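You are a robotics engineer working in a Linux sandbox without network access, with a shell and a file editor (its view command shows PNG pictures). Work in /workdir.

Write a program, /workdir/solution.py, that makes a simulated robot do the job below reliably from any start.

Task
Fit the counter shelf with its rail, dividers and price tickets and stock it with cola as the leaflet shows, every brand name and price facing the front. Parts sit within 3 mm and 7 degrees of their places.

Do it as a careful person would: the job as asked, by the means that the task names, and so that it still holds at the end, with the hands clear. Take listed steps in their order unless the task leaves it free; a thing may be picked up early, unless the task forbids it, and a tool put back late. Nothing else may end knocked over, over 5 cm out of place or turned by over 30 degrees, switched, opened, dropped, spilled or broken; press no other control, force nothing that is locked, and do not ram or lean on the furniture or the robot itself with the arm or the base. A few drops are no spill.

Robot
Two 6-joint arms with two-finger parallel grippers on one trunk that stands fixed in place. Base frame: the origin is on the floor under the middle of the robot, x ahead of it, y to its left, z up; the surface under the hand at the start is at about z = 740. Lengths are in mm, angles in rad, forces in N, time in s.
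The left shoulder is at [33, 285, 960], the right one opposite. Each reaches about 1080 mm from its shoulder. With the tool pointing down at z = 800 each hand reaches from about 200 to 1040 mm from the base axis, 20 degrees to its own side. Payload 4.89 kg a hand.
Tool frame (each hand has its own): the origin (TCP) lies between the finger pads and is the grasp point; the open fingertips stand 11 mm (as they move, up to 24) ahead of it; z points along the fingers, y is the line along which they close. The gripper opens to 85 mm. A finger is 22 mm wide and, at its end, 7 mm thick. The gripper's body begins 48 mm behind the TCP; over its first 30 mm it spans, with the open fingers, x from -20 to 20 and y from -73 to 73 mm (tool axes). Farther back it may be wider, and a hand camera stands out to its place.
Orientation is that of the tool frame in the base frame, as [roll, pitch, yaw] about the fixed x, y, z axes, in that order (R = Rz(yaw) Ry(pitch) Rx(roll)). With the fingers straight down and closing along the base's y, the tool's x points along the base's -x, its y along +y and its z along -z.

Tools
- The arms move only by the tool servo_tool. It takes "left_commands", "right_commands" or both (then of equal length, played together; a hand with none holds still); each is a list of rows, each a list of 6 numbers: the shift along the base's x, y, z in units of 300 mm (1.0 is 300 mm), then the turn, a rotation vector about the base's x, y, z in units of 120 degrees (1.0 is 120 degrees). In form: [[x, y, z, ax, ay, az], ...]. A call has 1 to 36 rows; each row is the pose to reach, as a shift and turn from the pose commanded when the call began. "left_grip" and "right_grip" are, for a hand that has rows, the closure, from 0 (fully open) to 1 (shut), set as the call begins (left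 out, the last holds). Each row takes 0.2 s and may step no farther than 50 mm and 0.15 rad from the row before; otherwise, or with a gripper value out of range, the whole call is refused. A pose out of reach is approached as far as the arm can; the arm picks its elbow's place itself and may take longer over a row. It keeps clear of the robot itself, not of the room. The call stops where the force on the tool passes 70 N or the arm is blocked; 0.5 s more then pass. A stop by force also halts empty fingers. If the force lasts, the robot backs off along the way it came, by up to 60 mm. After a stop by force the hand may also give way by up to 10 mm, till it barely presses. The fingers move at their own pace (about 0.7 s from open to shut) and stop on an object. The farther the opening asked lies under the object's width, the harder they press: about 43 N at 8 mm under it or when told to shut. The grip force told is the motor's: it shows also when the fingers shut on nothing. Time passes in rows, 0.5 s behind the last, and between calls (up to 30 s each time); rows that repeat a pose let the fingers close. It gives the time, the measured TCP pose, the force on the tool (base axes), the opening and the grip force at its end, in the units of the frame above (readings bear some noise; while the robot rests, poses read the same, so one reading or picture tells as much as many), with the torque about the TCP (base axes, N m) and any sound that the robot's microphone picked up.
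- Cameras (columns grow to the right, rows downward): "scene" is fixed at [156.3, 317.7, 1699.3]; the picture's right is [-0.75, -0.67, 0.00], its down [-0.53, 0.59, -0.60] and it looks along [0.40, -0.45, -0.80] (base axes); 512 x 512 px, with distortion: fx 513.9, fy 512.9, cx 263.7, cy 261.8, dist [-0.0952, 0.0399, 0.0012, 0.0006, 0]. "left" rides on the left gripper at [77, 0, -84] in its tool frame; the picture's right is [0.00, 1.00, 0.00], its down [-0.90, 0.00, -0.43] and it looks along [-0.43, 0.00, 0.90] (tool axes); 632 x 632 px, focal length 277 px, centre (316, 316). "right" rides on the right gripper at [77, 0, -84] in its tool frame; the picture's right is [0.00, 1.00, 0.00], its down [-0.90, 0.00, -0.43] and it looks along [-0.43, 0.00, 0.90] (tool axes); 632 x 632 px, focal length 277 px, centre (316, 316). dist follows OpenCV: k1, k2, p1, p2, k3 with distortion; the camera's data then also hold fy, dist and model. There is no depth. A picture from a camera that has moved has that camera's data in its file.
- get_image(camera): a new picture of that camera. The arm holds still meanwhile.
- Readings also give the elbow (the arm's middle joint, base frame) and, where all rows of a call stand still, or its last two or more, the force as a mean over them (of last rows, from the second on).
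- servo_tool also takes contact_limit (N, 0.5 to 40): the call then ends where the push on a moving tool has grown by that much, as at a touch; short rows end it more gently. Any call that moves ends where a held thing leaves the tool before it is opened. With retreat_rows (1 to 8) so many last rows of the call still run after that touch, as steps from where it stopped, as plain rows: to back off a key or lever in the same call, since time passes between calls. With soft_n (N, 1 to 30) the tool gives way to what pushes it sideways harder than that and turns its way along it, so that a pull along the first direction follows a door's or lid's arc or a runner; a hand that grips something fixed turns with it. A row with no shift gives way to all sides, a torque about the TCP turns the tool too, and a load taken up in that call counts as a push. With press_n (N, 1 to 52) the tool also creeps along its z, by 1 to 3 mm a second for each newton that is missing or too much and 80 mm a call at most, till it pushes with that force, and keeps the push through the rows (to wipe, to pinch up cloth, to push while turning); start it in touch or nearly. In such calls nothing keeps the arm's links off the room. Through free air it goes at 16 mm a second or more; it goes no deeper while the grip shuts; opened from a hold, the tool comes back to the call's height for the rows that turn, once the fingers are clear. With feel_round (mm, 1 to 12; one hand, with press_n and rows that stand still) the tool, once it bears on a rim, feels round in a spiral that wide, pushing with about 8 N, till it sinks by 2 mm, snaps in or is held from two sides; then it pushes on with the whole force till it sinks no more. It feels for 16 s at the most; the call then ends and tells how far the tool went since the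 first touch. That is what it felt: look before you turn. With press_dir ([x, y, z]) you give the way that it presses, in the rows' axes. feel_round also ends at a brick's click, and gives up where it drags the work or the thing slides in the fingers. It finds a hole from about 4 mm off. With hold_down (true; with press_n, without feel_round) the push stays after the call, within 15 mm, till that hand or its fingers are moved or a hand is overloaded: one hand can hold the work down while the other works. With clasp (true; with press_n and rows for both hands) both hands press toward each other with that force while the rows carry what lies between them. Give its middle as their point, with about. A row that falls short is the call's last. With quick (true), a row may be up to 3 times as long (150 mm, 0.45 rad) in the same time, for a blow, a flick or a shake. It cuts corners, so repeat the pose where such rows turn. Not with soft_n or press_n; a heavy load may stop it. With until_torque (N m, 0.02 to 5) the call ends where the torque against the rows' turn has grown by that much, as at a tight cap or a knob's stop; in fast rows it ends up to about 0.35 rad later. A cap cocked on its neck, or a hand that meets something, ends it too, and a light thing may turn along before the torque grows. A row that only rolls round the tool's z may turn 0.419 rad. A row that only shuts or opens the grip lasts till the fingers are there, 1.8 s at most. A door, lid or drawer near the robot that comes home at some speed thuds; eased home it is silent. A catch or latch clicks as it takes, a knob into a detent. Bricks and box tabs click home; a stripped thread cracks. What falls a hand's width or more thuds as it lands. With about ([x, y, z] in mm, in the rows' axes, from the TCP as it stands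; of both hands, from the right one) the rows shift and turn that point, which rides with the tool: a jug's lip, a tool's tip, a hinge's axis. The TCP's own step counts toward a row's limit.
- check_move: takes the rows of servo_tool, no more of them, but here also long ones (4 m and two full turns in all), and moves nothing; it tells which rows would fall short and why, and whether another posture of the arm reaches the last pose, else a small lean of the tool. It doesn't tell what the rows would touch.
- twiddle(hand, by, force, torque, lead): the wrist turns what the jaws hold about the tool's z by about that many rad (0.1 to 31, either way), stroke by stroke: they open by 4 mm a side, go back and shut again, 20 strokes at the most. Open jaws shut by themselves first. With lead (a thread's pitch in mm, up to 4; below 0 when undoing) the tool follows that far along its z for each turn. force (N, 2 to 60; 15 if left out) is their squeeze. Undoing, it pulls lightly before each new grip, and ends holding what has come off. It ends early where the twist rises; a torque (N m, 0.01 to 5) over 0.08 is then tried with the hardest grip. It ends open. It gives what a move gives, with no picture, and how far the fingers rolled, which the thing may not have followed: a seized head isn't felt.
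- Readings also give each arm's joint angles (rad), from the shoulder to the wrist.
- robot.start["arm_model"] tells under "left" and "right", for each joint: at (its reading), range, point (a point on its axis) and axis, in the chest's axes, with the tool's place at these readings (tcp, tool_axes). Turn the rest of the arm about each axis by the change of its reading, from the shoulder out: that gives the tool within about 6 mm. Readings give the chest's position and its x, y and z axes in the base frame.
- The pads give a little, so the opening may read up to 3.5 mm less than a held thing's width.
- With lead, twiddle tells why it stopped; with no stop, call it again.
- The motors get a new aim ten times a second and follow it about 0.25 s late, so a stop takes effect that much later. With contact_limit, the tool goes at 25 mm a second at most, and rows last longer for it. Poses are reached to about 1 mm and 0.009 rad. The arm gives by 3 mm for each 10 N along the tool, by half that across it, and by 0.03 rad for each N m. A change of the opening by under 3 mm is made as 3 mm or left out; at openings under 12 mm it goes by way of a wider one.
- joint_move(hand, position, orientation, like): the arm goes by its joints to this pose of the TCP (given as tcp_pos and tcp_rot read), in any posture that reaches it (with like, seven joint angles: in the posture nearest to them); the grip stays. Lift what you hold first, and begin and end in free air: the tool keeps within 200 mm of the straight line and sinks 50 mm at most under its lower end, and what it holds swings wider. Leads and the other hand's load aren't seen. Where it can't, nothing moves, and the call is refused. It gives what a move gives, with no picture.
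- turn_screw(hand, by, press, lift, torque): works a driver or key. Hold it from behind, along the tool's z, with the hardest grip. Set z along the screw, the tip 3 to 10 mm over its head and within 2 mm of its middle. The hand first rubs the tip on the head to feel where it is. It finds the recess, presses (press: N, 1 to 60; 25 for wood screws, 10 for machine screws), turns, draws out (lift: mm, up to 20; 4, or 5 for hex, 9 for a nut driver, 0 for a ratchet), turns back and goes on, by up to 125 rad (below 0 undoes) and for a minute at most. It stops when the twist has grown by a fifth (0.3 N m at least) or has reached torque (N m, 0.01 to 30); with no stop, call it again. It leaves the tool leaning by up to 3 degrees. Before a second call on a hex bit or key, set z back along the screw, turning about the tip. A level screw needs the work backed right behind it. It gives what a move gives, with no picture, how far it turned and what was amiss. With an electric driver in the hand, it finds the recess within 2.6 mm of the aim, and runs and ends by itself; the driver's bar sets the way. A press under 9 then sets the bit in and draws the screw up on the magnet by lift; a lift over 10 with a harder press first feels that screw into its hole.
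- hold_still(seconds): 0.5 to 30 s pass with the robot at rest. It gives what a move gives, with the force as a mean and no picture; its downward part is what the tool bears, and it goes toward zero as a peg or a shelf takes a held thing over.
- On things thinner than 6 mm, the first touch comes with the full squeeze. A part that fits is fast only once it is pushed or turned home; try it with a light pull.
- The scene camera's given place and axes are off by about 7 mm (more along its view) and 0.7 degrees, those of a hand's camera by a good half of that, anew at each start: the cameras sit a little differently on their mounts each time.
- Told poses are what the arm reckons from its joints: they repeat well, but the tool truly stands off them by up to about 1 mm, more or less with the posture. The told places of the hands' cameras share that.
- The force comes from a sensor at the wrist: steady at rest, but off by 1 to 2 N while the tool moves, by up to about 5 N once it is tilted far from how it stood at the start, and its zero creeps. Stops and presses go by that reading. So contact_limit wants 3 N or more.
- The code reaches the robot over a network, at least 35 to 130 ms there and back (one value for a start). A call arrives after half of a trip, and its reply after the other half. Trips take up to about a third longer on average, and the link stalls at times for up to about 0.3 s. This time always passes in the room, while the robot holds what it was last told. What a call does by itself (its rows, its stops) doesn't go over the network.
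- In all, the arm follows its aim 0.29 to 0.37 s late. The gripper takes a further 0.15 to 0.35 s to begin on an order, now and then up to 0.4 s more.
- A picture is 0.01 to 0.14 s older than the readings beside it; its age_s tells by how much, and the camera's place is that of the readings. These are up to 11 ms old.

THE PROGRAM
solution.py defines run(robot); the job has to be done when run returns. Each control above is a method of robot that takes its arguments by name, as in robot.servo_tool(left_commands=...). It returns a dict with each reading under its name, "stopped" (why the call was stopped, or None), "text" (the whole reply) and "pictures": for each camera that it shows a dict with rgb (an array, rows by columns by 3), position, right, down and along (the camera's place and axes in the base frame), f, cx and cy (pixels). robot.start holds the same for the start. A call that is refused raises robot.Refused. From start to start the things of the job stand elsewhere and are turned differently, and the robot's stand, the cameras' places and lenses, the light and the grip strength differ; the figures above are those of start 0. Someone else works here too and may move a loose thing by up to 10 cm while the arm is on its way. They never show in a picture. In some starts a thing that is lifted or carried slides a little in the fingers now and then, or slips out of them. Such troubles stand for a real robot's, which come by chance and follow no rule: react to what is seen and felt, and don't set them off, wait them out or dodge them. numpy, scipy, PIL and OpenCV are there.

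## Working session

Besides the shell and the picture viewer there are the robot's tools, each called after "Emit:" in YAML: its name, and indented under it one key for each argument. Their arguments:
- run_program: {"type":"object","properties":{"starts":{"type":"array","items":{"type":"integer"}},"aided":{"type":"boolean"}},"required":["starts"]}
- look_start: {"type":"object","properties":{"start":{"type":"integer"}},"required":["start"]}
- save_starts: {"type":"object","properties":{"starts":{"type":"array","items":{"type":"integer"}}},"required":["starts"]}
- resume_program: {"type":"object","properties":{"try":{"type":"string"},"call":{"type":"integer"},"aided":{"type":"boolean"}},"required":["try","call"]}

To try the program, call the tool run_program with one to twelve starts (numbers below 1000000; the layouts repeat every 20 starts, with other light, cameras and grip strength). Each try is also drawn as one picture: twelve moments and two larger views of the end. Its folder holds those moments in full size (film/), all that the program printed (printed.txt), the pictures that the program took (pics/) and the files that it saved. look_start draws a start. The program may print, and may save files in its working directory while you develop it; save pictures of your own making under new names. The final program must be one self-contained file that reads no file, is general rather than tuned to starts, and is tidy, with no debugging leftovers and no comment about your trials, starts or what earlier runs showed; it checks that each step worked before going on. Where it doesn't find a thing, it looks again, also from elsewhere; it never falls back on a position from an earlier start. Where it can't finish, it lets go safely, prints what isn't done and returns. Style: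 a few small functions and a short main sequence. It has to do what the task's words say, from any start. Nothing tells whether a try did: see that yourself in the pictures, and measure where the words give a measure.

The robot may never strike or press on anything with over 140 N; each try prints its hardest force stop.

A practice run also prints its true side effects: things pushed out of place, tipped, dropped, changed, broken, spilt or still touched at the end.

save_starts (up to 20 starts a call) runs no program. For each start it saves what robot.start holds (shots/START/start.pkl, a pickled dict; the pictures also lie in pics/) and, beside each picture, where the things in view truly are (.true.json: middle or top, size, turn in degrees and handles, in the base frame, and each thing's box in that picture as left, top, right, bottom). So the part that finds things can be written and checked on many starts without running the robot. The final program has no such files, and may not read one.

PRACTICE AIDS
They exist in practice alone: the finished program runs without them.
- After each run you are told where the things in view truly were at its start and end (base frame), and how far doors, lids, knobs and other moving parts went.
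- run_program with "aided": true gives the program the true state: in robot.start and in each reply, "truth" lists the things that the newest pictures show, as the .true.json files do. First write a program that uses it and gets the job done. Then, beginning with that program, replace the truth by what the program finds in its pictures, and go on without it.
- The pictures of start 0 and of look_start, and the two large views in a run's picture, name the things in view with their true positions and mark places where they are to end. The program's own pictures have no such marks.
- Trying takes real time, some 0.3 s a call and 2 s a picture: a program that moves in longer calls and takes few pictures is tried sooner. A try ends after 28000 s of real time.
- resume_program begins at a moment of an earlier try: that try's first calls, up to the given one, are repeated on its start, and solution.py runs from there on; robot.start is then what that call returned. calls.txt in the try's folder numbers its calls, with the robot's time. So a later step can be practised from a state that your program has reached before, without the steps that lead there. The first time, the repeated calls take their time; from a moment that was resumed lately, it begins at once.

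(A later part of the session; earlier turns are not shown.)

```bash
cd /workdir; cat dev/p5_job.py
```

```text
# ---------------------------------------------------------------- the job

Move = namedtuple("Move", "arm thing grasp goal halt")  # halt: where the thing is measured before it goes down
STEPS, TRIES = 48, 9  # in all, and for one place
ASIDE = SLIDE + 15  # how high over the table a thing is brought in
REACH = np.array([(200, -750), (1150, 650)])  # where the shelf is looked for
WORK_SPACE = np.array([(-270, -700), (490, 700)])  # round the shelf: where things are looked for and the arms stay
CAMERA = np.array([[77.0, 0, -84]])


def misfit(thing, goal):
    """How far a thing is from a goal pose, as a share of what is allowed."""
    gaps = inv(goal @ thing.kind.symmetries) @ thing.pose
    return max(length(origin(gaps[0])) / 3, length(turn_of(gaps)).min() / 7, not thing.front_known)


class Counter:
    """What is known of the table and the things on it."""

    def __init__(self, robot):
        self.robot, self.arms = robot, [Arm(robot, "left"), Arm(robot, "right")]
        self.area, self.field = REACH, None
        self.shelf, self.rack, self.leaflet, self.things = None, None, None, []
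        self.passed = set()

    def other(self, arm):
        return self.arms[arm is self.arms[0]]

    def holder(self, thing):
        return next((arm for arm in self.arms if arm.held is thing), None)

    def besides(self, *skipped):
        known = [self.shelf, self.rack, self.leaflet, *self.things]
        return [thing for thing in known if thing and thing.score > FAINT and thing not in skipped]

    def on_shelf(self, thing):
        return (abs(origin(inv(self.shelf.pose) @ thing.pose)) < SHELF.half)[:2].all()

    def move_shelf(self, pose):
        """Takes note of the shelf's pose; what is in it goes along."""
        if not self.shelf:
            self.shelf, self.area = Thing(SHELF, pose), origin(pose)[:2] + WORK_SPACE
        for thing in self.things:
            if self.on_shelf(thing) and not self.holder(thing):
                thing.pose = pose @ inv(self.shelf.pose) @ thing.pose
        self.shelf.pose = pose

    def missing(self, kind):
        return sum(place.kind is kind for place in PLACES) - sum(thing.kind is kind for thing in self.things)

    def goal(self, place):
        return self.shelf.pose @ frame(place.position)

    def open_places(self):
        """The places still to fill, in the leaflet's order. What is newly put in has to fit with room to spare."""
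        resting = [thing for thing in self.things if thing.score > FAINT and not self.holder(thing)]
        self.passed = {place for place in PLACES for thing in resting if thing.kind is place.kind
                       and misfit(thing, self.goal(place)) < (1 if place in self.passed else 0.7)}
        return [place for place in PLACES if place not in self.passed]

    def room(self, arm, skipped=None, parked=False):
        """What is in an arm's way now, or once the other arm is parked."""
        other = self.other(arm)
        balls = other.balls(other.rest, 85) if parked else other.bulk()
        return Room(arm, self.besides(skipped, arm.held), self.area, balls)

    def go(self, arm, end):
        """Takes a hand to a pose by a free way; tells whether there was one."""
        load = apply(inv(arm.grasp.pose), arm.held.kind.load) if arm.held else None
        room = self.room(arm)
        way = room.allows(end[None], arm.opening, 3) and room.way(arm.aim, end, arm.opening, load)
        arm.follow(way or [])
        return bool(way)

    def park(self, arm):
        """Takes a hand to its rest pose; while there is no free way, it edges back or outwards."""
        for _ in range(5):
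            try:
                if length(origin(arm.aim - arm.rest)) < 5 or self.go(arm, arm.rest):
                    return
                arm.move(backed(arm.aim, 25), contact_limit=10)
            except Blocked:
                arm.move(frame(30 * arm.side * Y) @ arm.aim, contact_limit=10)
        raise Trouble(f"the {arm.name} arm has no way back")

    def look(self, arm):
        picture = self.robot.get_image(camera=arm.name)["pictures"][arm.name]
        return View(picture, arm, arm.parts()[:1] + self.other(arm).parts())

    def visit(self, arm, poses):
        """Pictures from those of the poses that a hand gets to."""
        for pose in poses:
            with suppress(Blocked):
                if self.go(arm, pose):
                    yield self.look(arm)


# ---------------------------------------------------------------- finding the things

def tour(counter, poses_for):
    """Pictures by each free hand from those of its poses that it gets to; a loaded hand stays where it is."""
    views = []
    for arm in counter.arms:
        if arm.held:
            views.append(counter.look(arm))
        else:
            views += counter.visit(arm, poses_for(arm.side))
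            counter.park(arm)
    return views


def over_table(side):
    spots = np.array([(430, 330, 1150), (560, 90, 1150), (720, 340, 1150)]) * (1, side, 1)
    return frame(spots + RANDOM.uniform(-15, 15, 3)) @ DOWN


def elsewhere(side):
    spots = np.array([(520, 500, 1080), (800, 450, 1080), (760, 180, 1130), (480, 60, 1060)]) * (1, side, 1)
    return frame(spots + RANDOM.uniform(-50, 50, spots.shape)) @ spin(RANDOM.uniform(-90, 90, len(spots))) @ DOWN


def over_shelf(shelf, side):
    spots = np.array([(-215, 60, 260), (-60, 0, 280), (-20, 50, 280), (-20, 50, 280)]) * (1, side, 1)
    return shelf.pose @ frame(spots, [(0, -20, 0), (0, 0, 0), (0, 0, 90), (0, 0, -90)]) @ DOWN


def find_shelf(counter, views):
    """Finds the shelf and looks at it from close by. Till the things are known, this sets the cameras right too."""
    if not counter.things:
        counter.shelf, counter.area = None, REACH
        for arm in counter.arms:
            arm.mount = np.eye(4)
    if not (counter.shelf and fit(SHELF, counter.shelf.pose, views, counter.things, RESTING)[1] > 0.45):
        poses = search(SHELF, frame(TABLE * UP) @ spin(RANDOM.uniform(-20, 20, 3000)), views, [], counter.area)
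        near = [counter.shelf.pose] if counter.shelf else []
        pose, support = best(fit(SHELF, pose, views, counter.things, RESTING, reach=12) for pose in near + poses)
        if support < 0.3:
            raise Trouble("the shelf is not in view")
        counter.move_shelf(pose)
    views += tour(counter, lambda side: over_shelf(counter.shelf, side))
    arms = [] if counter.things else counter.arms
    for reach in (12, 4):
        pose, support = fit(SHELF, counter.shelf.pose, views, counter.things, RESTING, reach=reach, arms=arms)
        counter.move_shelf(pose)
    if support < (0.4 if counter.things else 0.5):
        raise Trouble("the shelf is not where it seemed")


def survey(counter):
    """Looks the table over and finds every thing on it; for what is missing it looks from elsewhere too."""
    views = tour(counter, over_table)
    find_shelf(counter, views)
    doubtful = [thing for thing in counter.things if not confirmed(counter, thing, views)]
    counter.things = [thing for thing in counter.things if thing not in doubtful]
    for attempt in range(3):
        for kind in KINDS:
            find_missing(counter, kind, views, [thing for thing in doubtful if thing.kind is kind])
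        find_leaflet(counter, views)
        if counter.leaflet and len(counter.things) == len(PLACES) or attempt == 2:
            break
        views += tour(counter, elsewhere)
    if counter.field is None:
        counter.field = np.percentile([origin(t.pose)[:2] for t in [counter.shelf, *counter.things]], [0, 100], axis=0)


def confirmed(counter, thing, views):
    """Whether a thing is held, hidden by others, or about where it was. In the shelf, a faint fit does not move it."""
    if thing.score < FAINT or counter.holder(thing):
        return bool(counter.holder(thing))
    pose, (right, due) = thing.pose, count_marks(thing.shape, thing.pose, views, counter.besides(thing))
    if due < 60 or measure(counter, thing, views) > CLEAR:
        return True
    if counter.on_shelf(thing) and right > 0.5 * due:
        thing.pose, thing.score = pose, 1.0
    return thing.score > CLEAR


def find_leaflet(counter, views):
    """The leaflet stands behind the shelf; it is pale up to its border and not beyond."""
    if counter.leaflet and fit(LEAFLET, counter.leaflet.pose, views, counter.things, 0 * RESTING)[1] > 0.5:
        return
    spots = RANDOM.uniform((130, -300, 0), (430, 300, 0), (5000, 3))
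    poses = counter.shelf.pose @ frame(spots) @ spin(RANDOM.uniform(-15, 15, len(spots)))
    likely = poses[np.argsort(match(ROUND_LEAFLET, poses, views) - match(LEAFLET, poses, views))[:8]]
    pose, support = best(fit(LEAFLET, pose, views, counter.things, RESTING, reach=12) for pose in likely)
    if support > 0.45:
        counter.leaflet = Thing(LEAFLET, pose)


def rack_under(rail):
    """The rail stands in the rack's hindmost slot."""
    return Thing(RACK, max(rail.pose @ FLIPS[:2], key=lambda p: p[0, 0]) @ frame((-36, 0, TABLE - rail.pose[2, 3])))


def judge(counter, thing, pose, views, freedom, pivot=None):
    """Fits a thing from a rough pose; gives the pose and how well it agrees with the pictures."""
    others = counter.besides(thing)
    pose, support = fit(thing.shape, pose, views, others, freedom, pivot)
    return pose, support * match(thing.shape, pose, views, others)


def best(fits):
    return max(fits, key=lambda pose_and_score: pose_and_score[1], default=(None, 0))


def apart(thing, pose, other):
    """How far a thing's corners lie apart in two poses."""
    return length(apply(pose - other, thing.shape.corners)).max()


def fits_in_hand(counter, thing, views, hand):
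    """The best fits of a held thing: as only slid down, and as turned between the pads too."""
    slid = frame(np.outer(np.linspace(0, -SLIDE, 4), UP)) @ thing.pose
    turned = frame(origin(slid - thing.pose))[:, None] @ hand @ spin([0, -8, 8], Y) @ inv(hand) @ thing.pose
    free = [judge(counter, thing, pose, views, PINCHED, hand) for pose in turned.reshape(-1, 4, 4)]
    return (best(judge(counter, thing, pose, views, SLID, frame(origin(hand))) for pose in slid),
            max(free, key=lambda fitted: fitted[1] - length(turn_of(inv(thing.pose) @ fitted[0])) / 120))


def fits_at_rest(counter, thing, views):
    """The best fits of a thing that is not held: as standing or lying flat, and as leaning in any way."""
    rough = [thing.pose, *climb(thing.shape, thing.pose[None], views, True)]
    free = best(judge(counter, thing, pose, views, LOOSE) for pose in rough)
    starts = [thing.pose, free[0]]
    if not thing.front_known and (fallen(thing) or not thing.shape.round):
        starts.append(thing.pose @ (CAN_ENDS[-1] if thing.shape.round else spin(90, X)))
    return best(judge(counter, thing, thing.shape.settled(pose), views, RESTING) for pose in starts), free


def measure(counter, thing, views):
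    """Measures a thing near its last pose, by the plainest fit that explains the pictures; gives its score."""
    arm = counter.holder(thing)
    plain, free = fits_in_hand(counter, thing, views, arm.pose) if arm else fits_at_rest(counter, thing, views)
    enough = 0.8 if arm and not thing.kind.artwork else 0.55
    agreed = plain[1] > enough * free[1] or plain[1] > FAINT and apart(thing, plain[0], free[0]) < 3.5
    pose, score = plain if agreed else free
    thing.score = 1.0 if arm else score
    if score > FAINT:
        thing.pose = thing.shape.unspun(pose, thing.pose)
        if thing.kind.artwork:
            read_front(counter, thing, views)
    return score


def read_front(counter, thing, views):
    """Turns a thing's pose so that its front is where the print shows; a can is turned over only on good grounds."""
    artwork, ends = thing.kind.artwork, CAN_ENDS if thing.kind is COLA_CAN else CAN_ENDS[:1]
    odds = np.concatenate([read_artwork(artwork, thing.pose @ end, views, counter.besides(thing)) for end in ends])
    odds[len(artwork.turns):] -= 8
    turns = (ends[:, None] @ artwork.turns).reshape(-1, 4, 4)
    turn = turns[odds.argmax()]
    lead = odds.max() - odds[length(turn_of(inv(turn) @ turns)) > 20].max()
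    if lead > 5 or not thing.front_known:
        thing.pose, thing.front_known = thing.pose @ turn, lead > 5
    return lead


def overlaps(thing, others):
    core = apply(thing.pose, thing.kind.load * (1 - np.minimum(1, 8 / thing.shape.half)))
    return inside(core, others, 1).mean() > 0.15


def find_missing(counter, kind, views, doubtful):
    """Searches for the things of a kind that are not known: standing ones first, then fallen ones, then faint ones."""
    in_rack = counter.rack and not kind.shape.round
    first_area = origin(counter.rack.pose)[:2] + [(-120, -230), (120, 230)] if in_rack else counter.area
    for tilts, levels, area in (([0], [0 if kind.shape.round else 8], first_area), ([0, 90, 90], LEVELS, counter.area),
                                (range(0, 180), LEVELS, counter.area)):
        if not counter.missing(kind):
            return
        poses = spin(RANDOM.uniform(0, 360, 4000)) @ spin(RANDOM.choice(tilts, 4000), X if kind is DIVIDER else Y)
        poses, tilting = kind.shape.grounded(poses, RANDOM.choice(levels, 4000)), len(tilts) > 3
        poses = search(kind.shape, poses, views, counter.besides(), area, tilting)
        fits = [judge(counter, Thing(kind.shape, pose), pose, views, LOOSE if tilting else RESTING) for pose in poses]
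        for pose, score in sorted(fits, key=lambda f: -f[1]):
            thing = Thing(kind.shape, pose, kind)
            if score > 0.8 * FAINT and fits_in(counter, thing):
                if measure(counter, thing, views) > CLEAR:
                    adopt(counter, thing)
                else:
                    doubtful.append(thing)
    for thing in sorted(doubtful, key=lambda t: -t.score - 0.03 * t.front_known):
        if thing.score > FAINT:
            adopt(counter, thing)


def fits_in(counter, thing):
    """Whether a thing is wanted, lies on the table, and is not one of the known ones."""
    on_table = within(origin(thing.pose)[:2], *counter.area) and -4 < thing.shape.height(thing.pose) < 105
    return counter.missing(thing.kind) and on_table and not overlaps(thing, counter.things)


def adopt(counter, thing):
    if fits_in(counter, thing):
        counter.things.append(thing)
        if thing.kind is RAIL and not counter.rack:
            counter.rack = rack_under(thing)


def viewpoints(counter, arm, thing, front):
    """Hand poses from which a thing shows well, the best first; front is the side that matters most."""
    bearing, tilt, distance = np.array(list(product(range(0, 360, 15), (30, 15), (210, 280)))).T
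    stand_back = frame(np.c_[0.5 * distance - 20, 0 * tilt, -distance])
    poses = frame(origin(thing.pose)) @ spin(bearing) @ spin(-tilt, Y) @ DOWN @ stand_back
    poses = poses[arm.posture(poses).reached]
    marks, others = thing.shape.marks, counter.besides(thing) + counter.other(arm).parts()
< truncated lines 309-370 >
...DOM.uniform(0, 2, puts.shape[:2]))
    cost += 6 * sum((length(apply(tools, CAMERA) - arm.tried) < 40).sum(-1) for tools in (picks, puts))
    return [(cost[g, k], k, Move(arm, thing, select(grasps, k), goals[g], None))
            for g, k in np.argwhere(start.reached & end.reached & (lever < 65))]


def plan(counter, thing, goals, lift, arms):
    """The plainest move by which one of the arms gets a thing to one of the goals, or None."""
    rooms = {arm: counter.room(arm, thing, parked=True) for arm in arms}
    beside = {arm: counter.room(arm, thing, parked=counter.other(arm).held is not thing) for arm in arms}
    margin, failures = 3 if thing.shape.round else 0, {}
    options = [option for arm in arms for option in options_for(counter, arm, thing, goals)]
    for _, number, move in sorted(options, key=lambda option: option[0]):
        arm, _, grasp, goal, _ = move
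        tool, load = thing.pose @ grasp.pose, apply(inv(grasp.pose), thing.kind.load)
        if (arm, number) not in failures:
            failures[arm, number] = 0 if arm.held is thing or beside[arm].allows_grip(tool, grasp, margin) else np.inf
        if failures[arm, number] >= 3 or not rooms[arm].allows_grip(goal @ grasp.pose, grasp, margin):
            continue
        halts = frame([(-12, 0, lift), (0, 0, lift)]) @ goal
        for halt in islice((h for h in halts if rooms[arm].allows((h @ grasp.pose)[None], grasp.width, 3, load)), 1):
            if rooms[arm].way(tool, halt @ grasp.pose, grasp.width, load):
                arm.tried = np.r_[arm.tried, apply(tool, CAMERA), apply(goal @ grasp.pose, CAMERA)]
                return move._replace(halt=halt)
            failures[arm, number] += 1
        if sum(count for count in failures.values() if count < np.inf) > 12:
            break
    return None


def free_spots(counter, thing, posed):
    """Poses for a thing, tilted like posed, on bare parts of the table within easy reach."""
    (near, right), (_, left) = counter.field
    tree = counter.room(counter.arms[0], thing).tree
    grid = np.array(list(product(np.arange(near + 50, near + 400, 20), np.arange(right, left + 1, 20), [TABLE + 15])))
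    cost = 0.1 * (length(grid - origin(thing.pose)) + grid[:, 0]) - tree.query(grid)[0].clip(0, 140)
    spots, rest = [], grid[np.argsort(cost)]
    while len(spots) < 8 and len(rest):
        spots.append(rest[0])
        rest = rest[length(rest - rest[0]) > 70]
    poses = frame(spots)[:, None] @ spin(np.arange(0, 360, 30)) @ frame(-origin(posed)) @ posed
    poses = thing.shape.grounded(poses.reshape(-1, 4, 4), 0)
    return poses[tree.query(apply(poses, thing.kind.load))[0].min(-1) > 20]


def resting_poses(thing):
    """How a thing may be put down to be gripped anew: upright, the way it is, or, if that is upside down, lying."""
    now = [thing.shape.settled(thing.pose), thing.pose]
    if not thing.kind.artwork:
        return now
    if tilt_of(now[0]) < 100:
        return [np.eye(4)] + now
    lying = spin(90, Y) @ spin(np.arange(0, 360, 30 if thing.shape.round else 180))
    return [np.eye(4), *lying] + now * (not thing.shape.round)


def leads_on(counter, move, place):
    """Whether a thing that is put aside can then be gripped for its place, or at least be stood up."""
    later, thing = copy(counter), Thing(move.thing.shape, move.goal, move.thing.kind)
    later.things = [thing if other is move.thing else other for other in counter.things]
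    return (not thing.kind.artwork or plan(later, thing, counter.goal(place)[None], thing.kind.lift, counter.arms)
            or fallen(thing) and plan(later, thing, free_spots(later, thing, np.eye(4)), ASIDE, counter.arms))


def plan_aside(counter, thing, place, arms):
    """A move onto the table, if possible one that leads on; or None."""
    moves = []
    for posed in resting_poses(thing):
        spots = free_spots(counter, thing, posed)
        while len(moves) < 12 and (move := plan(counter, thing, spots, ASIDE, arms)):
            if leads_on(counter, move, place):
                return move
            moves.append(move)
            spots = spots[(length(turn_of(inv(move.goal) @ spots)) > 40) | (length(origin(spots - move.goal)) > 150)]
    return moves[-1] if moves else None


def hand_over_poses(thing):
    """Poses in the air in which one hand can hold a long plate by its edges and the other by its faces."""
    lengthwise = spin(90 * (thing.kind is RAIL))
    return (frame((560, 0, 1040), [(45, 0, 0), (-45, 0, 0)])[:, None] @ lengthwise @ FLIPS).reshape(-1, 4, 4)


def candidates(counter, place):
    """The things that may go to a place: first those that are held or astray, then all, the nearest first."""
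    held = [arm.held for arm in counter.arms if arm.held]
    filled = [counter.goal(passed) for passed in counter.passed]
    things = [t for t in counter.things if t.kind is place.kind and all(misfit(t, goal) >= 1 for goal in filled)]
    things.sort(key=lambda t: length(origin(t.pose - counter.goal(place))))
    return [held] if held else [[t for t in things if counter.on_shelf(t) or fallen(t)], things]


def fallen(thing):
    return tilt_of(thing.pose @ thing.kind.symmetries).min() > 10


# ---------------------------------------------------------------- making a move

def take(counter, move):
    """Grips a thing on the table or in the other hand, checking on the way in that it is still there."""
    arm, thing, grasp = move[:3]
    giver = counter.holder(thing)
    if not giver:
        counter.park(counter.other(arm))
    arm.open(grasp.width + grasp.spare)
    if not counter.go(arm, backed(thing.pose @ grasp.pose)):
        raise Trouble(f"there is no way to the {thing.kind.name}")
    view = counter.look(arm)
    notice_changes(counter, view)
    pose, support = fit(thing.shape, thing.pose, [view], counter.besides(thing), 0.3 * RESTING, reach=12)
    if support < 0.25:
        raise Trouble(f"the {thing.kind.name} has moved")
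    thing.pose = pose
    arm.move(backed(pose @ grasp.pose, 45))
    if arm.creep(pose @ grasp.pose) > 3:
        raise Trouble(f"the fingers met something at the {thing.kind.name}")
    arm.close(thing, grasp)
    if giver:
        release(giver)
        counter.park(giver)


def release(arm):
    arm.open(arm.grasp.width + arm.grasp.spare)
    arm.move(backed(arm.aim), 20)


def carry(counter, move):
    """Brings a thing over its goal and measures how it sits in the hand; gives the pictures."""
    arm, thing = move[:2]
    if not arm.held:
        take(counter, move)
    if not counter.go(arm, move.halt @ arm.grasp.pose):
        raise Trouble(f"there is no way for the {thing.kind.name}")
    views = watch(counter, counter.other(arm), thing) + [counter.look(arm)]
    if measure(counter, thing, views) < FAINT:
        raise Trouble(f"the {thing.kind.name} does not show in the hand")
    arm.hold(thing, arm.grasp)
    return views


def slide_in(arm, goal, wall, lean, height):
    """Starts a plate between two walls: it feels for one, levels out there and backs off a little."""
    half = arm.held.shape.half
    axis, corner = np.cross(wall, UP), half @ abs(wall) * wall - half[2] * UP
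    entry = frame(height * UP - 3 * wall + origin(goal), -lean * axis) @ frame(-origin(goal)) @ goal
    arm.move(entry @ arm.grasp.pose, 5)
    arm.line_up(entry)
    arm.feel(wall)
    corner = corner + origin(arm.held.pose)
    arm.move(frame(corner - 1.5 * wall, lean * axis) @ frame(-corner) @ arm.aim, 2)


def lower(arm, goal):
    """Brings the held thing to just over a goal."""
    near = frame(16 * UP) @ goal
    arm.move(raised(goal @ arm.grasp.pose, arm.aim[2, 3]), 15)
    if arm.creep(near @ arm.grasp.pose) < 3:
        arm.line_up(near)


def set_down(counter, arm, goal):
    """Sets the held thing down gently, lets go, and gives pictures of it."""
    thing, helper = arm.held, counter.other(arm)
    if arm.creep(frame((goal[2, 3] - thing.pose[2, 3] - 3) * UP) @ arm.aim) > 9:
        arm.move(frame(30 * UP) @ arm.aim, 10)
        raise Trouble(f"the {thing.kind.name} does not go down")
    release(arm)
    thing.pose = goal
    views = [counter.look(helper), counter.look(arm)]
    counter.park(helper)
    return views


def check(counter, thing, views, goal, allowed):
    if measure(counter, thing, views) < FAINT or misfit(thing, goal) > allowed:
        raise Trouble(f"the {thing.kind.name} is not where it was put")


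def sits_well(counter, move):
    """Whether a carried thing sits in the hand about as planned; if not, the other hand makes room."""
    gap = inv(move.halt) @ move.thing.pose
    well = length(turn_of(gap)) < 10 and length(origin(gap)) < 12
    if not well:
        counter.park(counter.other(move.arm))
    return well


def put_in(counter, move):
    arm, thing = move[:2]
    views = carry(counter, move)
    goal = locate_shelf(counter, views) @ move.goal
    if sits_well(counter, move):
        if thing.kind is RAIL:
            slide_in(arm, goal, counter.shelf.pose[:3, 1], 2.5, 41.5)
        elif thing.kind is DIVIDER:
            slide_in(arm, goal, counter.shelf.pose[:3, 0], 0, 54)
        else:
            lower(arm, goal)
        views = set_down(counter, arm, goal)
        check(counter, thing, views, locate_shelf(counter, views) @ goal, 0.7)


def put_aside(counter, move):
    carry(counter, move)
    if sits_well(counter, move):
        lower(move.arm, move.goal)
        check(counter, move.thing, set_down(counter, move.arm, move.goal), move.goal, 3)


def drags(counter, thing):
    """Level shifts that take a thing to where it lies free, those that meet the least on their way first."""
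    points, others = apply(thing.pose, thing.shape.skin[::3]) + 2.5 * UP, counter.besides(thing)
    room, touching, shifts = counter.room(counter.arms[0], thing), inside(points, others, 1).sum(), {}
    for direction in (counter.shelf.pose @ spin(np.arange(0, 360, 3)))[:, :3, 0]:
        met = []
        for distance in range(10, 400, 10):
            moved = points + distance * direction
            met.append(inside(moved, others, 1).sum())
            if met[-1] > touching + 30 or not within(moved[:, :2], *counter.area + [[25], [-25]]).all():
                break
            if distance > 30 and room.tree.query(moved)[0].min() > 22:
                shifts[tuple(distance * direction)] = distance + 3 * sum(met)
                break
    return np.array(sorted(shifts, key=shifts.get))


def drag(counter, thing):
    """Slides a fallen plate out of a tight spot under the shut fingertips; tells whether there was a way."""
    face = np.eye(3)[thing.shape.half.argmin()]
    if abs(thing.pose[2, :3] @ face) < 0.85:
        return False
    for shift, arm, turn in product(drags(counter, thing)[:8], counter.arms, (0, 90, -90, 45, -45)):
        lead = 0.2 * thing.shape.half * (1 - face) * (unit(shift) @ thing.pose[:3, :3])
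        tool = frame(apply(thing.pose, lead[None])[0] + (fingertip(0) + 6) * UP, turn * UP) @ DOWN
        way = np.r_[arm.line(backed(tool), tool, 12), arm.line(tool, frame(shift) @ tool, 12)]
        if counter.room(arm, thing, parked=True).allows(way, 0, 0):
            counter.park(counter.other(arm))
            arm.open(0)
            if counter.go(arm, backed(tool)):
                arm.creep(backed(tool, -8), 4)
                with suppress(Blocked):
                    arm.servo(np.r_[[arm.aim] * 4, arm.line(arm.aim, frame(shift) @ arm.aim, 13)], press_n=6)
                arm.move(backed(arm.aim))
                thing.pose = frame(shift) @ thing.pose
                examine(counter, thing)
                return True
    return False


def regrip(counter, thing, place):
    """Brings a thing to where it can be gripped anew; tells whether there was such a move."""
    holder = counter.holder(thing)
    arms = [holder] if holder else counter.arms
    move = not thing.kind.artwork and plan(counter, thing, hand_over_poses(thing), 0, arms)
    if move and (not holder or apart(thing, thing.pose, move.halt) > 30):
        carry(counter, move)
    elif move := plan_aside(counter, thing, place, arms):
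        put_aside(counter, move)
    return bool(move) or not holder and not thing.shape.round and drag(counter, thing)


def advance(counter, place):
    """Brings a thing to a place, or at least a step nearer to that."""
    for things in candidates(counter, place):
        for thing in things:
            if not counter.holder(thing) and (fallen(thing) or not thing.front_known):
                examine(counter, thing)
            move = plan(counter, thing, counter.goal(place) @ thing.kind.symmetries, thing.kind.lift, counter.arms)
            if move:
                return put_in(counter, move)
        if any(regrip(counter, thing, place) for thing in things):
            return None
    for thing in things:
        thing.score = 0
    raise Trouble(f"no {place.kind.name} is where it can be gripped")


def withdraw(counter):
    """Takes the empty hands away from the things."""
    for arm in sorted(counter.arms, key=lambda arm: arm.opening < 80):
        if not arm.held:
            if arm.opening < 80:
                arm.open(min(85, arm.opening + 20))
                arm.move(backed(arm.aim, 30), 15, contact_limit=10)
            counter.park(arm)
            arm.open(85)


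def give_up(counter):
    """Puts what is still held on the table, or at least lowers it till it rests, and clears the hands."""
    for arm in counter.arms:
        with suppress(Trouble):
            thing = arm.held
            if thing and (move := plan(counter, thing, free_spots(counter, thing, thing.pose), ASIDE, [arm])):
                put_aside(counter, move)
        with suppress(Trouble):
            if arm.held:
                arm.creep(frame(-arm.held.shape.height(arm.held.pose) * UP) @ arm.aim)
                release(arm)
    with suppress(Trouble):
        withdraw(counter)


def next_place(counter, tries):
    """The first open place that is still worth a try and takes what the hands hold, or None."""
    held = [arm.held.kind for arm in counter.arms if arm.held]
    return next((place for place in counter.open_places() if tries[place] < TRIES and held in ([], [place.kind])), None)


def run(robot):
    counter, tries, must_look = Counter(robot), dict.fromkeys(PLACES, 0), True
    for _ in range(STEPS):
        try:
            if must_look:
                withdraw(counter)
                survey(counter)
            place = next_place(counter, tries)
            if place:
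                tries[place] += 1
                advance(counter, place)
            elif must_look:
                break
            must_look = not place
        except (Trouble, robot.Refused) as trouble:
            print(f"Looking again: {trouble}.")
            must_look = True
    give_up(counter)
    undone = [f"{place.kind.name} at {place.position[:2]}" for place in counter.open_places()]
    print("Not done: " + ", ".join(undone) if undone else "The shelf is fitted and stocked.")
```

```bash
cd /workdir; sed -n 300,375p dev/p5_job.py
```

```text
def viewpoints(counter, arm, thing, front):
    """Hand poses from which a thing shows well, the best first; front is the side that matters most."""
    bearing, tilt, distance = np.array(list(product(range(0, 360, 15), (30, 15), (210, 280)))).T
    stand_back = frame(np.c_[0.5 * distance - 20, 0 * tilt, -distance])
    poses = frame(origin(thing.pose)) @ spin(bearing) @ spin(-tilt, Y) @ DOWN @ stand_back
    poses = poses[arm.posture(poses).reached]
    marks, others = thing.shape.marks, counter.besides(thing) + counter.other(arm).parts()

    def worth(pose):
        eye = apply(pose, CAMERA)[0]
        in_sight = ~hidden(eye, apply(thing.pose, marks.point), others)
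        shown = facing(eye, thing.pose, marks.point, marks.normal).clip(0) * in_sight
        sight = eye - origin(thing.pose)
        return shown.sum() * (2 + unit(sight) @ front) / np.sqrt(length(sight)) * RANDOM.uniform(1, 1.1)

    return sorted(poses, key=worth, reverse=True)


def watch(counter, arm, thing, front=-X):
    """A picture of a thing by a free hand, from the best place that it gets to."""
    if arm.opening < 80:
        arm.open(85)
    room = counter.room(arm)
    poses = (pose for pose in viewpoints(counter, arm, thing, front) if room.allows(pose[None], 85, 15))
    return list(islice(counter.visit(arm, islice(poses, 8)), 1))


def examine(counter, thing):
    """Looks at a thing from several sides."""
    arm = counter.arms[int(thing.pose[1, 3] < 0)]
    counter.park(counter.other(arm))
    views = [view for side in spin([180, 60, -60])[:, :3, 0] for view in watch(counter, arm, thing, 1.9 * side)]
    if views and measure(counter, thing, views) < FAINT:
        raise Trouble(f"the {thing.kind.name} has moved")


def locate_shelf(counter, views):
    """Measures the shelf anew and gives its shift since the last time."""
    before = counter.shelf.pose
    pose, support = fit(SHELF, before, views, counter.things, 0.3 * RESTING)
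    if support < 0.4:
        raise Trouble("the shelf has moved")
    counter.move_shelf(pose)
    return pose @ inv(before)


def notice_changes(counter, view):
    """Raises Trouble if a picture shows that a thing on the table has gone from its spot."""
    for thing in counter.things:
        if not counter.holder(thing) and not counter.on_shelf(thing):
            right, due = count_marks(thing.shape, thing.pose, [view], counter.besides(thing))
            if due > 50 and right < 0.3 * due:
                raise Trouble(f"a {thing.kind.name} has moved")


# ---------------------------------------------------------------- choosing a move

def options_for(counter, arm, thing, goals):
    """The moves at which an arm reaches a thing and a goal for it, with their costs; tried ones cost more."""
    held = arm.held is thing
    grasps = Grasps(*(np.array([column]) for column in arm.grasp)) if held else thing.kind.grasps
    picks, puts = thing.pose @ grasps.pose, goals[:, None] @ grasps.pose
    start, end = arm.posture(picks), arm.posture(puts)
    lever = length((grasps.pinch @ thing.pose[:3, :3].T)[:, :2]) * thing.shape.round
    cost = (grasps.cost + tilt_of(picks, -1) + tilt_of(puts, -1) - 200 * held
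            + 10 * abs(puts[..., 0, 1]) * thing.shape.round + 4 * puts[..., 0, 0]
            + 0.02 * (abs(start.roll) + abs(end.roll) + length(origin(picks) - arm.base))
            + 0.03 * length(origin(backed(puts, 240)) - arm.base) + 0.05 * length(origin(goals - thing.pose))[:, None]
            + RANDOM.uniform(0, 2, puts.shape[:2]))
    cost += 6 * sum((length(apply(tools, CAMERA) - arm.tried) < 40).sum(-1) for tools in (picks, puts))
    return [(cost[g, k], k, Move(arm, thing, select(grasps, k), goals[g], None))
            for g, k in np.argwhere(start.reached & end.reached & (lever < 65))]
```

```bash
cd /workdir; cat dev/p3_vision.py
```

```text
# ---------------------------------------------------------------- seeing
# A tint is log(red / green) + j log(blue / green); a hue is its angle, span and least strength.

TABLE_TINT = 0.26 - 0.32j
HUES = {RED: (-6, 22, 0.5), YELLOW: (-78, 14, 0.7), GREEN: (-120, 25, 0.35),
        BLUE: (125, 26, 0.25), PURPLE: (58, 38, 0.22)}

# The ways in which a fit may move a thing: the error expected along and about three axes.
RESTING, SLID = np.array([(10, 10, 0, 0, 0, 5), (0.3, 0.3, 10, 0, 0, 0)])
PINCHED, LOOSE = np.array([(10, 10, 10, 0, 5, 0), (10, 10, 10, 5, 5, 5)])


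def hidden(eye, points, things):
    """Which points lie behind one of the things."""
    behind = np.zeros(len(points), bool)
    for thing in things:
        start = apply(inv(thing.pose), eye[None])
        rays = (apply(inv(thing.pose), points) - start)[:, None] + 1e-9
        a, b = (thing.shape.low - 1.5 - start) / rays, (thing.shape.high + 1.5 - start) / rays
        enter, leave = np.minimum(a, b).max(-1), np.maximum(a, b).min(-1)
        behind |= ((0 < enter) & (enter < leave) & (enter < 1)).any(-1)
    return behind


def facing(eye, poses, points, normals):
    """The cosines at which a model's surface points are seen."""
    return dot(unit(apply(inv(poses), eye[None]) - points), normals)


class View:
    """A hand camera's picture, sorted into colours, with the place it was taken from."""

    def __init__(self, picture, arm, robot_parts):
        axes = np.array([picture[name] for name in ("right", "down", "along")]).T
        self.arm, self.told = arm, frame(picture["position"], turn_of(axes))
        self.focal, self.centre = picture["f"], np.array([picture["cx"], picture["cy"]]) - 0.5
        self.rgb = cv2.GaussianBlur(picture["rgb"].astype(np.float32), (0, 0), 0.7)
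        self.robot_parts = robot_parts
        cells = np.stack(np.meshgrid(*[np.arange(2, n, 4) for n in self.rgb.shape[1::-1]]), -1)
        free = ~hidden(self.eye, self.rays(cells.reshape(-1, 2), 1000), robot_parts[:1]).reshape(cells.shape[:2])
        free = np.pad(free[1:-1, 1:-1], 1).repeat(4, 0).repeat(4, 1)
        self.colours = (self.sort_colours(free) * free).astype(np.uint8)

    def sort_colours(self, free):
        """A bit for each colour that a pixel has. A camera's first picture of the table top sets its balance."""
        log = np.log(self.rgb + 8)
        tint, light = log[..., 0] - log[..., 1] + 1j * (log[..., 2] - log[..., 1]), log.mean(-1)
        if self.arm.balance is None:
            rays = self.rays(np.argwhere(free)[:, ::-1], 1) - self.eye
            spots, free = self.eye + rays * (TABLE - self.eye[2]) / rays[:, 2:], free.copy()
            free[free] = within(spots[:, :2], (480, -500), (1000, 500))
            table = free & (abs(tint - (0.21 - 0.21j)) < 0.18)
            self.arm.balance = np.median(tint[table].real) + 1j * np.median(tint[table].imag), np.median(light[table])
        tint, light = tint - self.arm.balance[0] + TABLE_TINT, light - self.arm.balance[1]
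        masks = {colour: (abs(np.angle(tint * np.exp(-1j * np.radians(hue)), deg=True)) < span) & (abs(tint) > strength)
                 for colour, (hue, span, strength) in HUES.items()}
        masks[PALE] = (abs(tint) < 0.27) & (light > -0.5)
        masks[DARK] = (light < -0.5) & ~masks[PURPLE]
        return ANY + sum(colour * mask for colour, mask in masks.items())

    @property
    def eye(self):
        return origin(self.told @ self.arm.mount)

    def rays(self, pixels, depth):
        directions = np.c_[(pixels - self.centre) / self.focal, np.ones(len(pixels))]
        return apply(self.told @ self.arm.mount, directions * depth)

    def project(self, points, nudge=np.eye(4)):
        camera = self.told @ self.arm.mount @ nudge
        seen = (points - origin(camera)) @ camera[:3, :3]
        return seen[..., :2] / np.maximum(seen[..., 2:], 1) * self.focal + self.centre

    def shows(self, colours, pixels):
        """Whether pixels have the colours, and whether they show more than the camera's own hand."""
        cell = np.rint(pixels).astype(int)
        bits = self.colours[cell[..., 1].clip(0, len(self.rgb) - 1), cell[..., 0].clip(0, self.rgb.shape[1] - 1)]
        return (bits & colours) > 0, bits > 0

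    def sees(self, points, others):
        return self.shows(ANY, self.project(points))[0] & ~hidden(self.eye, points, self.robot_parts[1:] + others)


def count_marks(shape, poses, views, others=None):
    """For each pose, how many surface points show their colour, and how many should."""
    marks, points = shape.marks, apply(poses, shape.marks.point)
    right = due = 0
    for view in views:
        value, seen = view.shows(marks.colour, view.project(points))
        seen &= facing(view.eye, poses, marks.point, marks.normal) > 0.25
        if others is not None:
            seen &= view.sees(points, others)
        right, due = right + (value & seen).sum(-1), due + seen.sum(-1)
    return right, due


def match(shape, poses, views, others=None):
    right, due = count_marks(shape, poses, views, others)
    return right / (due + 10)


def find_edges(view, colours, pixels, outward, reach):
    """How far out, in pixels, each colour really ends; NaN where it has no edge within reach."""
    offsets = np.arange(-reach - 2, reach + 2.1, 0.5)
    lines = (pixels[:, None] + outward[:, None] * offsets[:, None]).astype(np.float32)
    profile, inside = cv2.remap(view.rgb, lines, None, cv2.INTER_LINEAR), view.shows(colours[:, None], lines)[0]
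    slope = length(profile[:, 2:] - profile[:, :-2])
    before, here, after = slope[:, 2:-4], slope[:, 3:-3], slope[:, 4:-2]
    peak = (here >= before) & (here > after) & (here > 5)
    score = np.sqrt(here) * inside[:, :-8] * (1 - 0.7 * inside[:, 8:]) * peak
    best = (score * np.exp(-0.5 * (offsets[4:-4] / reach) ** 2)).argmax(1)
    score, before, here, after = (a[np.arange(len(best)), best] for a in (score, before, here, after))
    return np.where(score > 0, offsets[4 + best] + 0.25 * (after - before) / (2 * here - before - after + 1e-9), np.nan)


def trace(shape, pose, view, others, reach, nudge):
    """The outline points that a view should show, the pixels where they are, and the outward directions."""
    own, beyond = (facing(view.eye, pose, shape.edges.point, n) for n in (shape.edges.normal, shape.edges.beyond))
    edges = select(shape.edges, (own > shape.edges.limit) & (beyond <= shape.edges.limit))
    edges = select(edges, view.sees(apply(pose, edges.point), others))
    pixels, onward = (view.project(apply(pose, p), nudge) for p in (edges.point, edges.point + edges.along))
    outward = unit(onward - pixels)[:, ::-1] * [-1, 1]
    if len(pixels):
        pixels = pixels + outward * find_edges(view, edges.colour, pixels, outward, reach)[:, None]
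    return edges.point, pixels, outward


def fit(shape, pose, views, others, freedom, pivot=None, reach=8, arms=()):
    """Moves a shape till its outline lies on the pictures' edges; gives the pose and the share that does.

    freedom is meant about the pivot, or else the shape's middle. The camera mounts of arms are solved for as well.
    """
    pivot = frame(origin(pose)) if pivot is None else pivot
    scale = np.r_[freedom, [4, 4, 4, 0.4, 0.4, 0.4] * len(arms)]
    guess = np.zeros(len(scale))

    def unpack(values):
        moved, *nudges = frame(*(values * scale).reshape(-1, 2, 3).swapaxes(0, 1))
        return pivot @ moved @ inv(pivot) @ pose, [nudges[arms.index(v.arm)] if arms else np.eye(4) for v in views]

    def misses(values):
        moved, nudges = unpack(values)
        return np.concatenate([dot(view.project(apply(moved, points), nudge) - pixels, outward)
                               for view, nudge, (points, pixels, outward) in zip(views, nudges, traces)])

    for reach in (reach, reach, max(3, reach // 2), 3, 2):
        moved, nudges = unpack(guess)
        traces = [trace(shape, moved, view, others, reach, nudge) for view, nudge in zip(views, nudges)]
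        base, miss = guess, misses(guess)
        slopes = np.nan_to_num([(misses(guess + step) - miss) / 0.01 for step in 0.01 * np.eye(len(scale))])
        miss = np.nan_to_num(miss)
        for _ in range(6):
            weighted = slopes / (1 + ((miss + (guess - base) @ slopes) * 4 / reach) ** 2) / 2
            guess = np.linalg.solve(weighted @ slopes.T + np.eye(len(scale)), weighted @ (base @ slopes - miss))
    support = (abs(misses(guess)) < 1).sum() / (len(miss) + 10)
    moved, nudges = unpack(guess)
    for arm, nudge in {view.arm: nudge for view, nudge in zip(views, nudges)}.items():
        arm.mount = arm.mount @ nudge
    return shape.unspun(moved, pose), support


def climb(shape, poses, views, tilting):
    """Jiggles rough poses into ones whose colours match better."""
    wobble = np.r_[1, 1, tilting, np.array([tilting, tilting, 1]) * 70 / shape.half.max()]
    for size in np.geomspace(14, 1.5, 10 + 8 * tilting):
        steps = RANDOM.normal(size=(len(poses), 16, 6)) * wobble * size * RANDOM.integers(2, size=(len(poses), 16, 6))
        steps[:, 0] = 0
        middles = origin(poses)[:, None]
        tries = frame(middles + steps[..., :3], steps[..., 3:]) @ frame(-middles) @ poses[:, None]
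        poses = tries[np.arange(len(tries)), match(shape, tries, views).argmax(1)]
    return poses


def best_apart(shape, poses, views, most):
    """The best matching poses that lie well apart."""
    kept, rest = [], poses[np.argsort(-match(shape, poses, views))]
    while len(rest) and len(kept) < most:
        kept.append(rest[0])
        rest = rest[length(origin(rest) - origin(rest[0])) > 12 + 0.4 * shape.half.min()]
    return np.array(kept)


def within(points, low, high):
    return ((points > low) & (points < high)).all(-1)


def inside(points, things, margin):
    """Which points lie in one of the things."""
    found = np.zeros(len(points), bool)
    for thing in things:
        own = apply(inv(thing.pose), points)[:, None]
        found |= within(own, thing.shape.low - margin, thing.shape.high + margin).any(-1)
    return found


def colour_rays(view, colour, height, area):
    """Rays through the pixels of a colour over an area; not through patches that spread far beyond it, like a wall."""
    patches = cv2.connectedComponents(view.colours & int(colour))[1]
    rays, patch = view.rays(np.argwhere(patches)[:, ::-1], 1) - view.eye, patches[patches > 0]
    rays /= np.minimum(rays[:, 2:], -0.01)
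    over = within((view.eye + rays * (height - view.eye[2]))[:, :2], *area)
    return rays[over & (np.bincount(patch, over) > 0.3 * np.bincount(patch))[patch]]


def colour_spots(colour, heights, views, others, area):
    """For each height, a point over the area that has the colour from most sides and is in no known thing; or NaN."""
    spots = np.full((len(heights), 3), np.nan)
    for view in RANDOM.choice(views, 3 * len(views)):
        rays = colour_rays(view, colour, heights.min(), area)
        rows = np.flatnonzero(np.isnan(spots[:, 0]) & (RANDOM.random(len(spots)) < 0.3))
        if len(rays):
            points = view.eye + RANDOM.choice(rays, len(rows)) * (heights[rows, None] - view.eye[2])
            value, seen = np.sum([other.shows(colour, other.project(points)) for other in views], 0)
            good = (value > np.maximum(1, 0.3 * seen)) & ~inside(points, others, 3)
            spots[rows[good]] = points[good]
    return spots


def search(shape, poses, views, others, area, tilting=False):
    """Shifts poses sideways onto the shape's colour; gives those that match best."""
    colour = shape.edges.colour[0]
    marks = apply(poses, RANDOM.choice(shape.marks.point[shape.marks.colour == colour], (len(poses), 1)))[:, 0]
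    shifts = colour_spots(colour, marks[:, 2], views, others, area) - marks
    found = ~np.isnan(shifts[:, 0])
    if not found.any():
        return []
    poses = best_apart(shape, frame(shifts[found]) @ poses[found], views, 40)
    return list(best_apart(shape, climb(shape, poses, views, tilting), views, 12))


def read_artwork(artwork, pose, views, others):
    """The log odds for each of the turns that it brings the thing's front onto the print."""
    odds, points = np.zeros(len(artwork.turns)), apply(pose, artwork.points)
    for view in views:
        cosine = facing(view.eye, pose, artwork.points, artwork.normals)
        seen = cosine > 0.2
        seen[seen] = view.sees(points[seen], others)
        if seen.sum() > 200:
            pixels = view.project(points[None, seen]).astype(np.float32)
            red = cv2.remap(view.rgb, pixels, None, cv2.INTER_LINEAR)[0, :, 0]
            shading = np.linalg.qr(np.c_[cosine[seen] ** 0, cosine[seen]])[0]
            rows = np.vstack([red, artwork.patterns[:, seen]])
            rows = unit(rows - rows @ shading @ shading.T)
            detail = cosine[seen].sum() * (200 / max(200, length(view.eye - origin(pose)))) ** 2
            odds -= detail / 20 * (np.log(1 - (rows[1:] @ rows[0]).clip(0, 0.95) ** 2) + 0.2 * length(rows[1:]))
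    return odds
```

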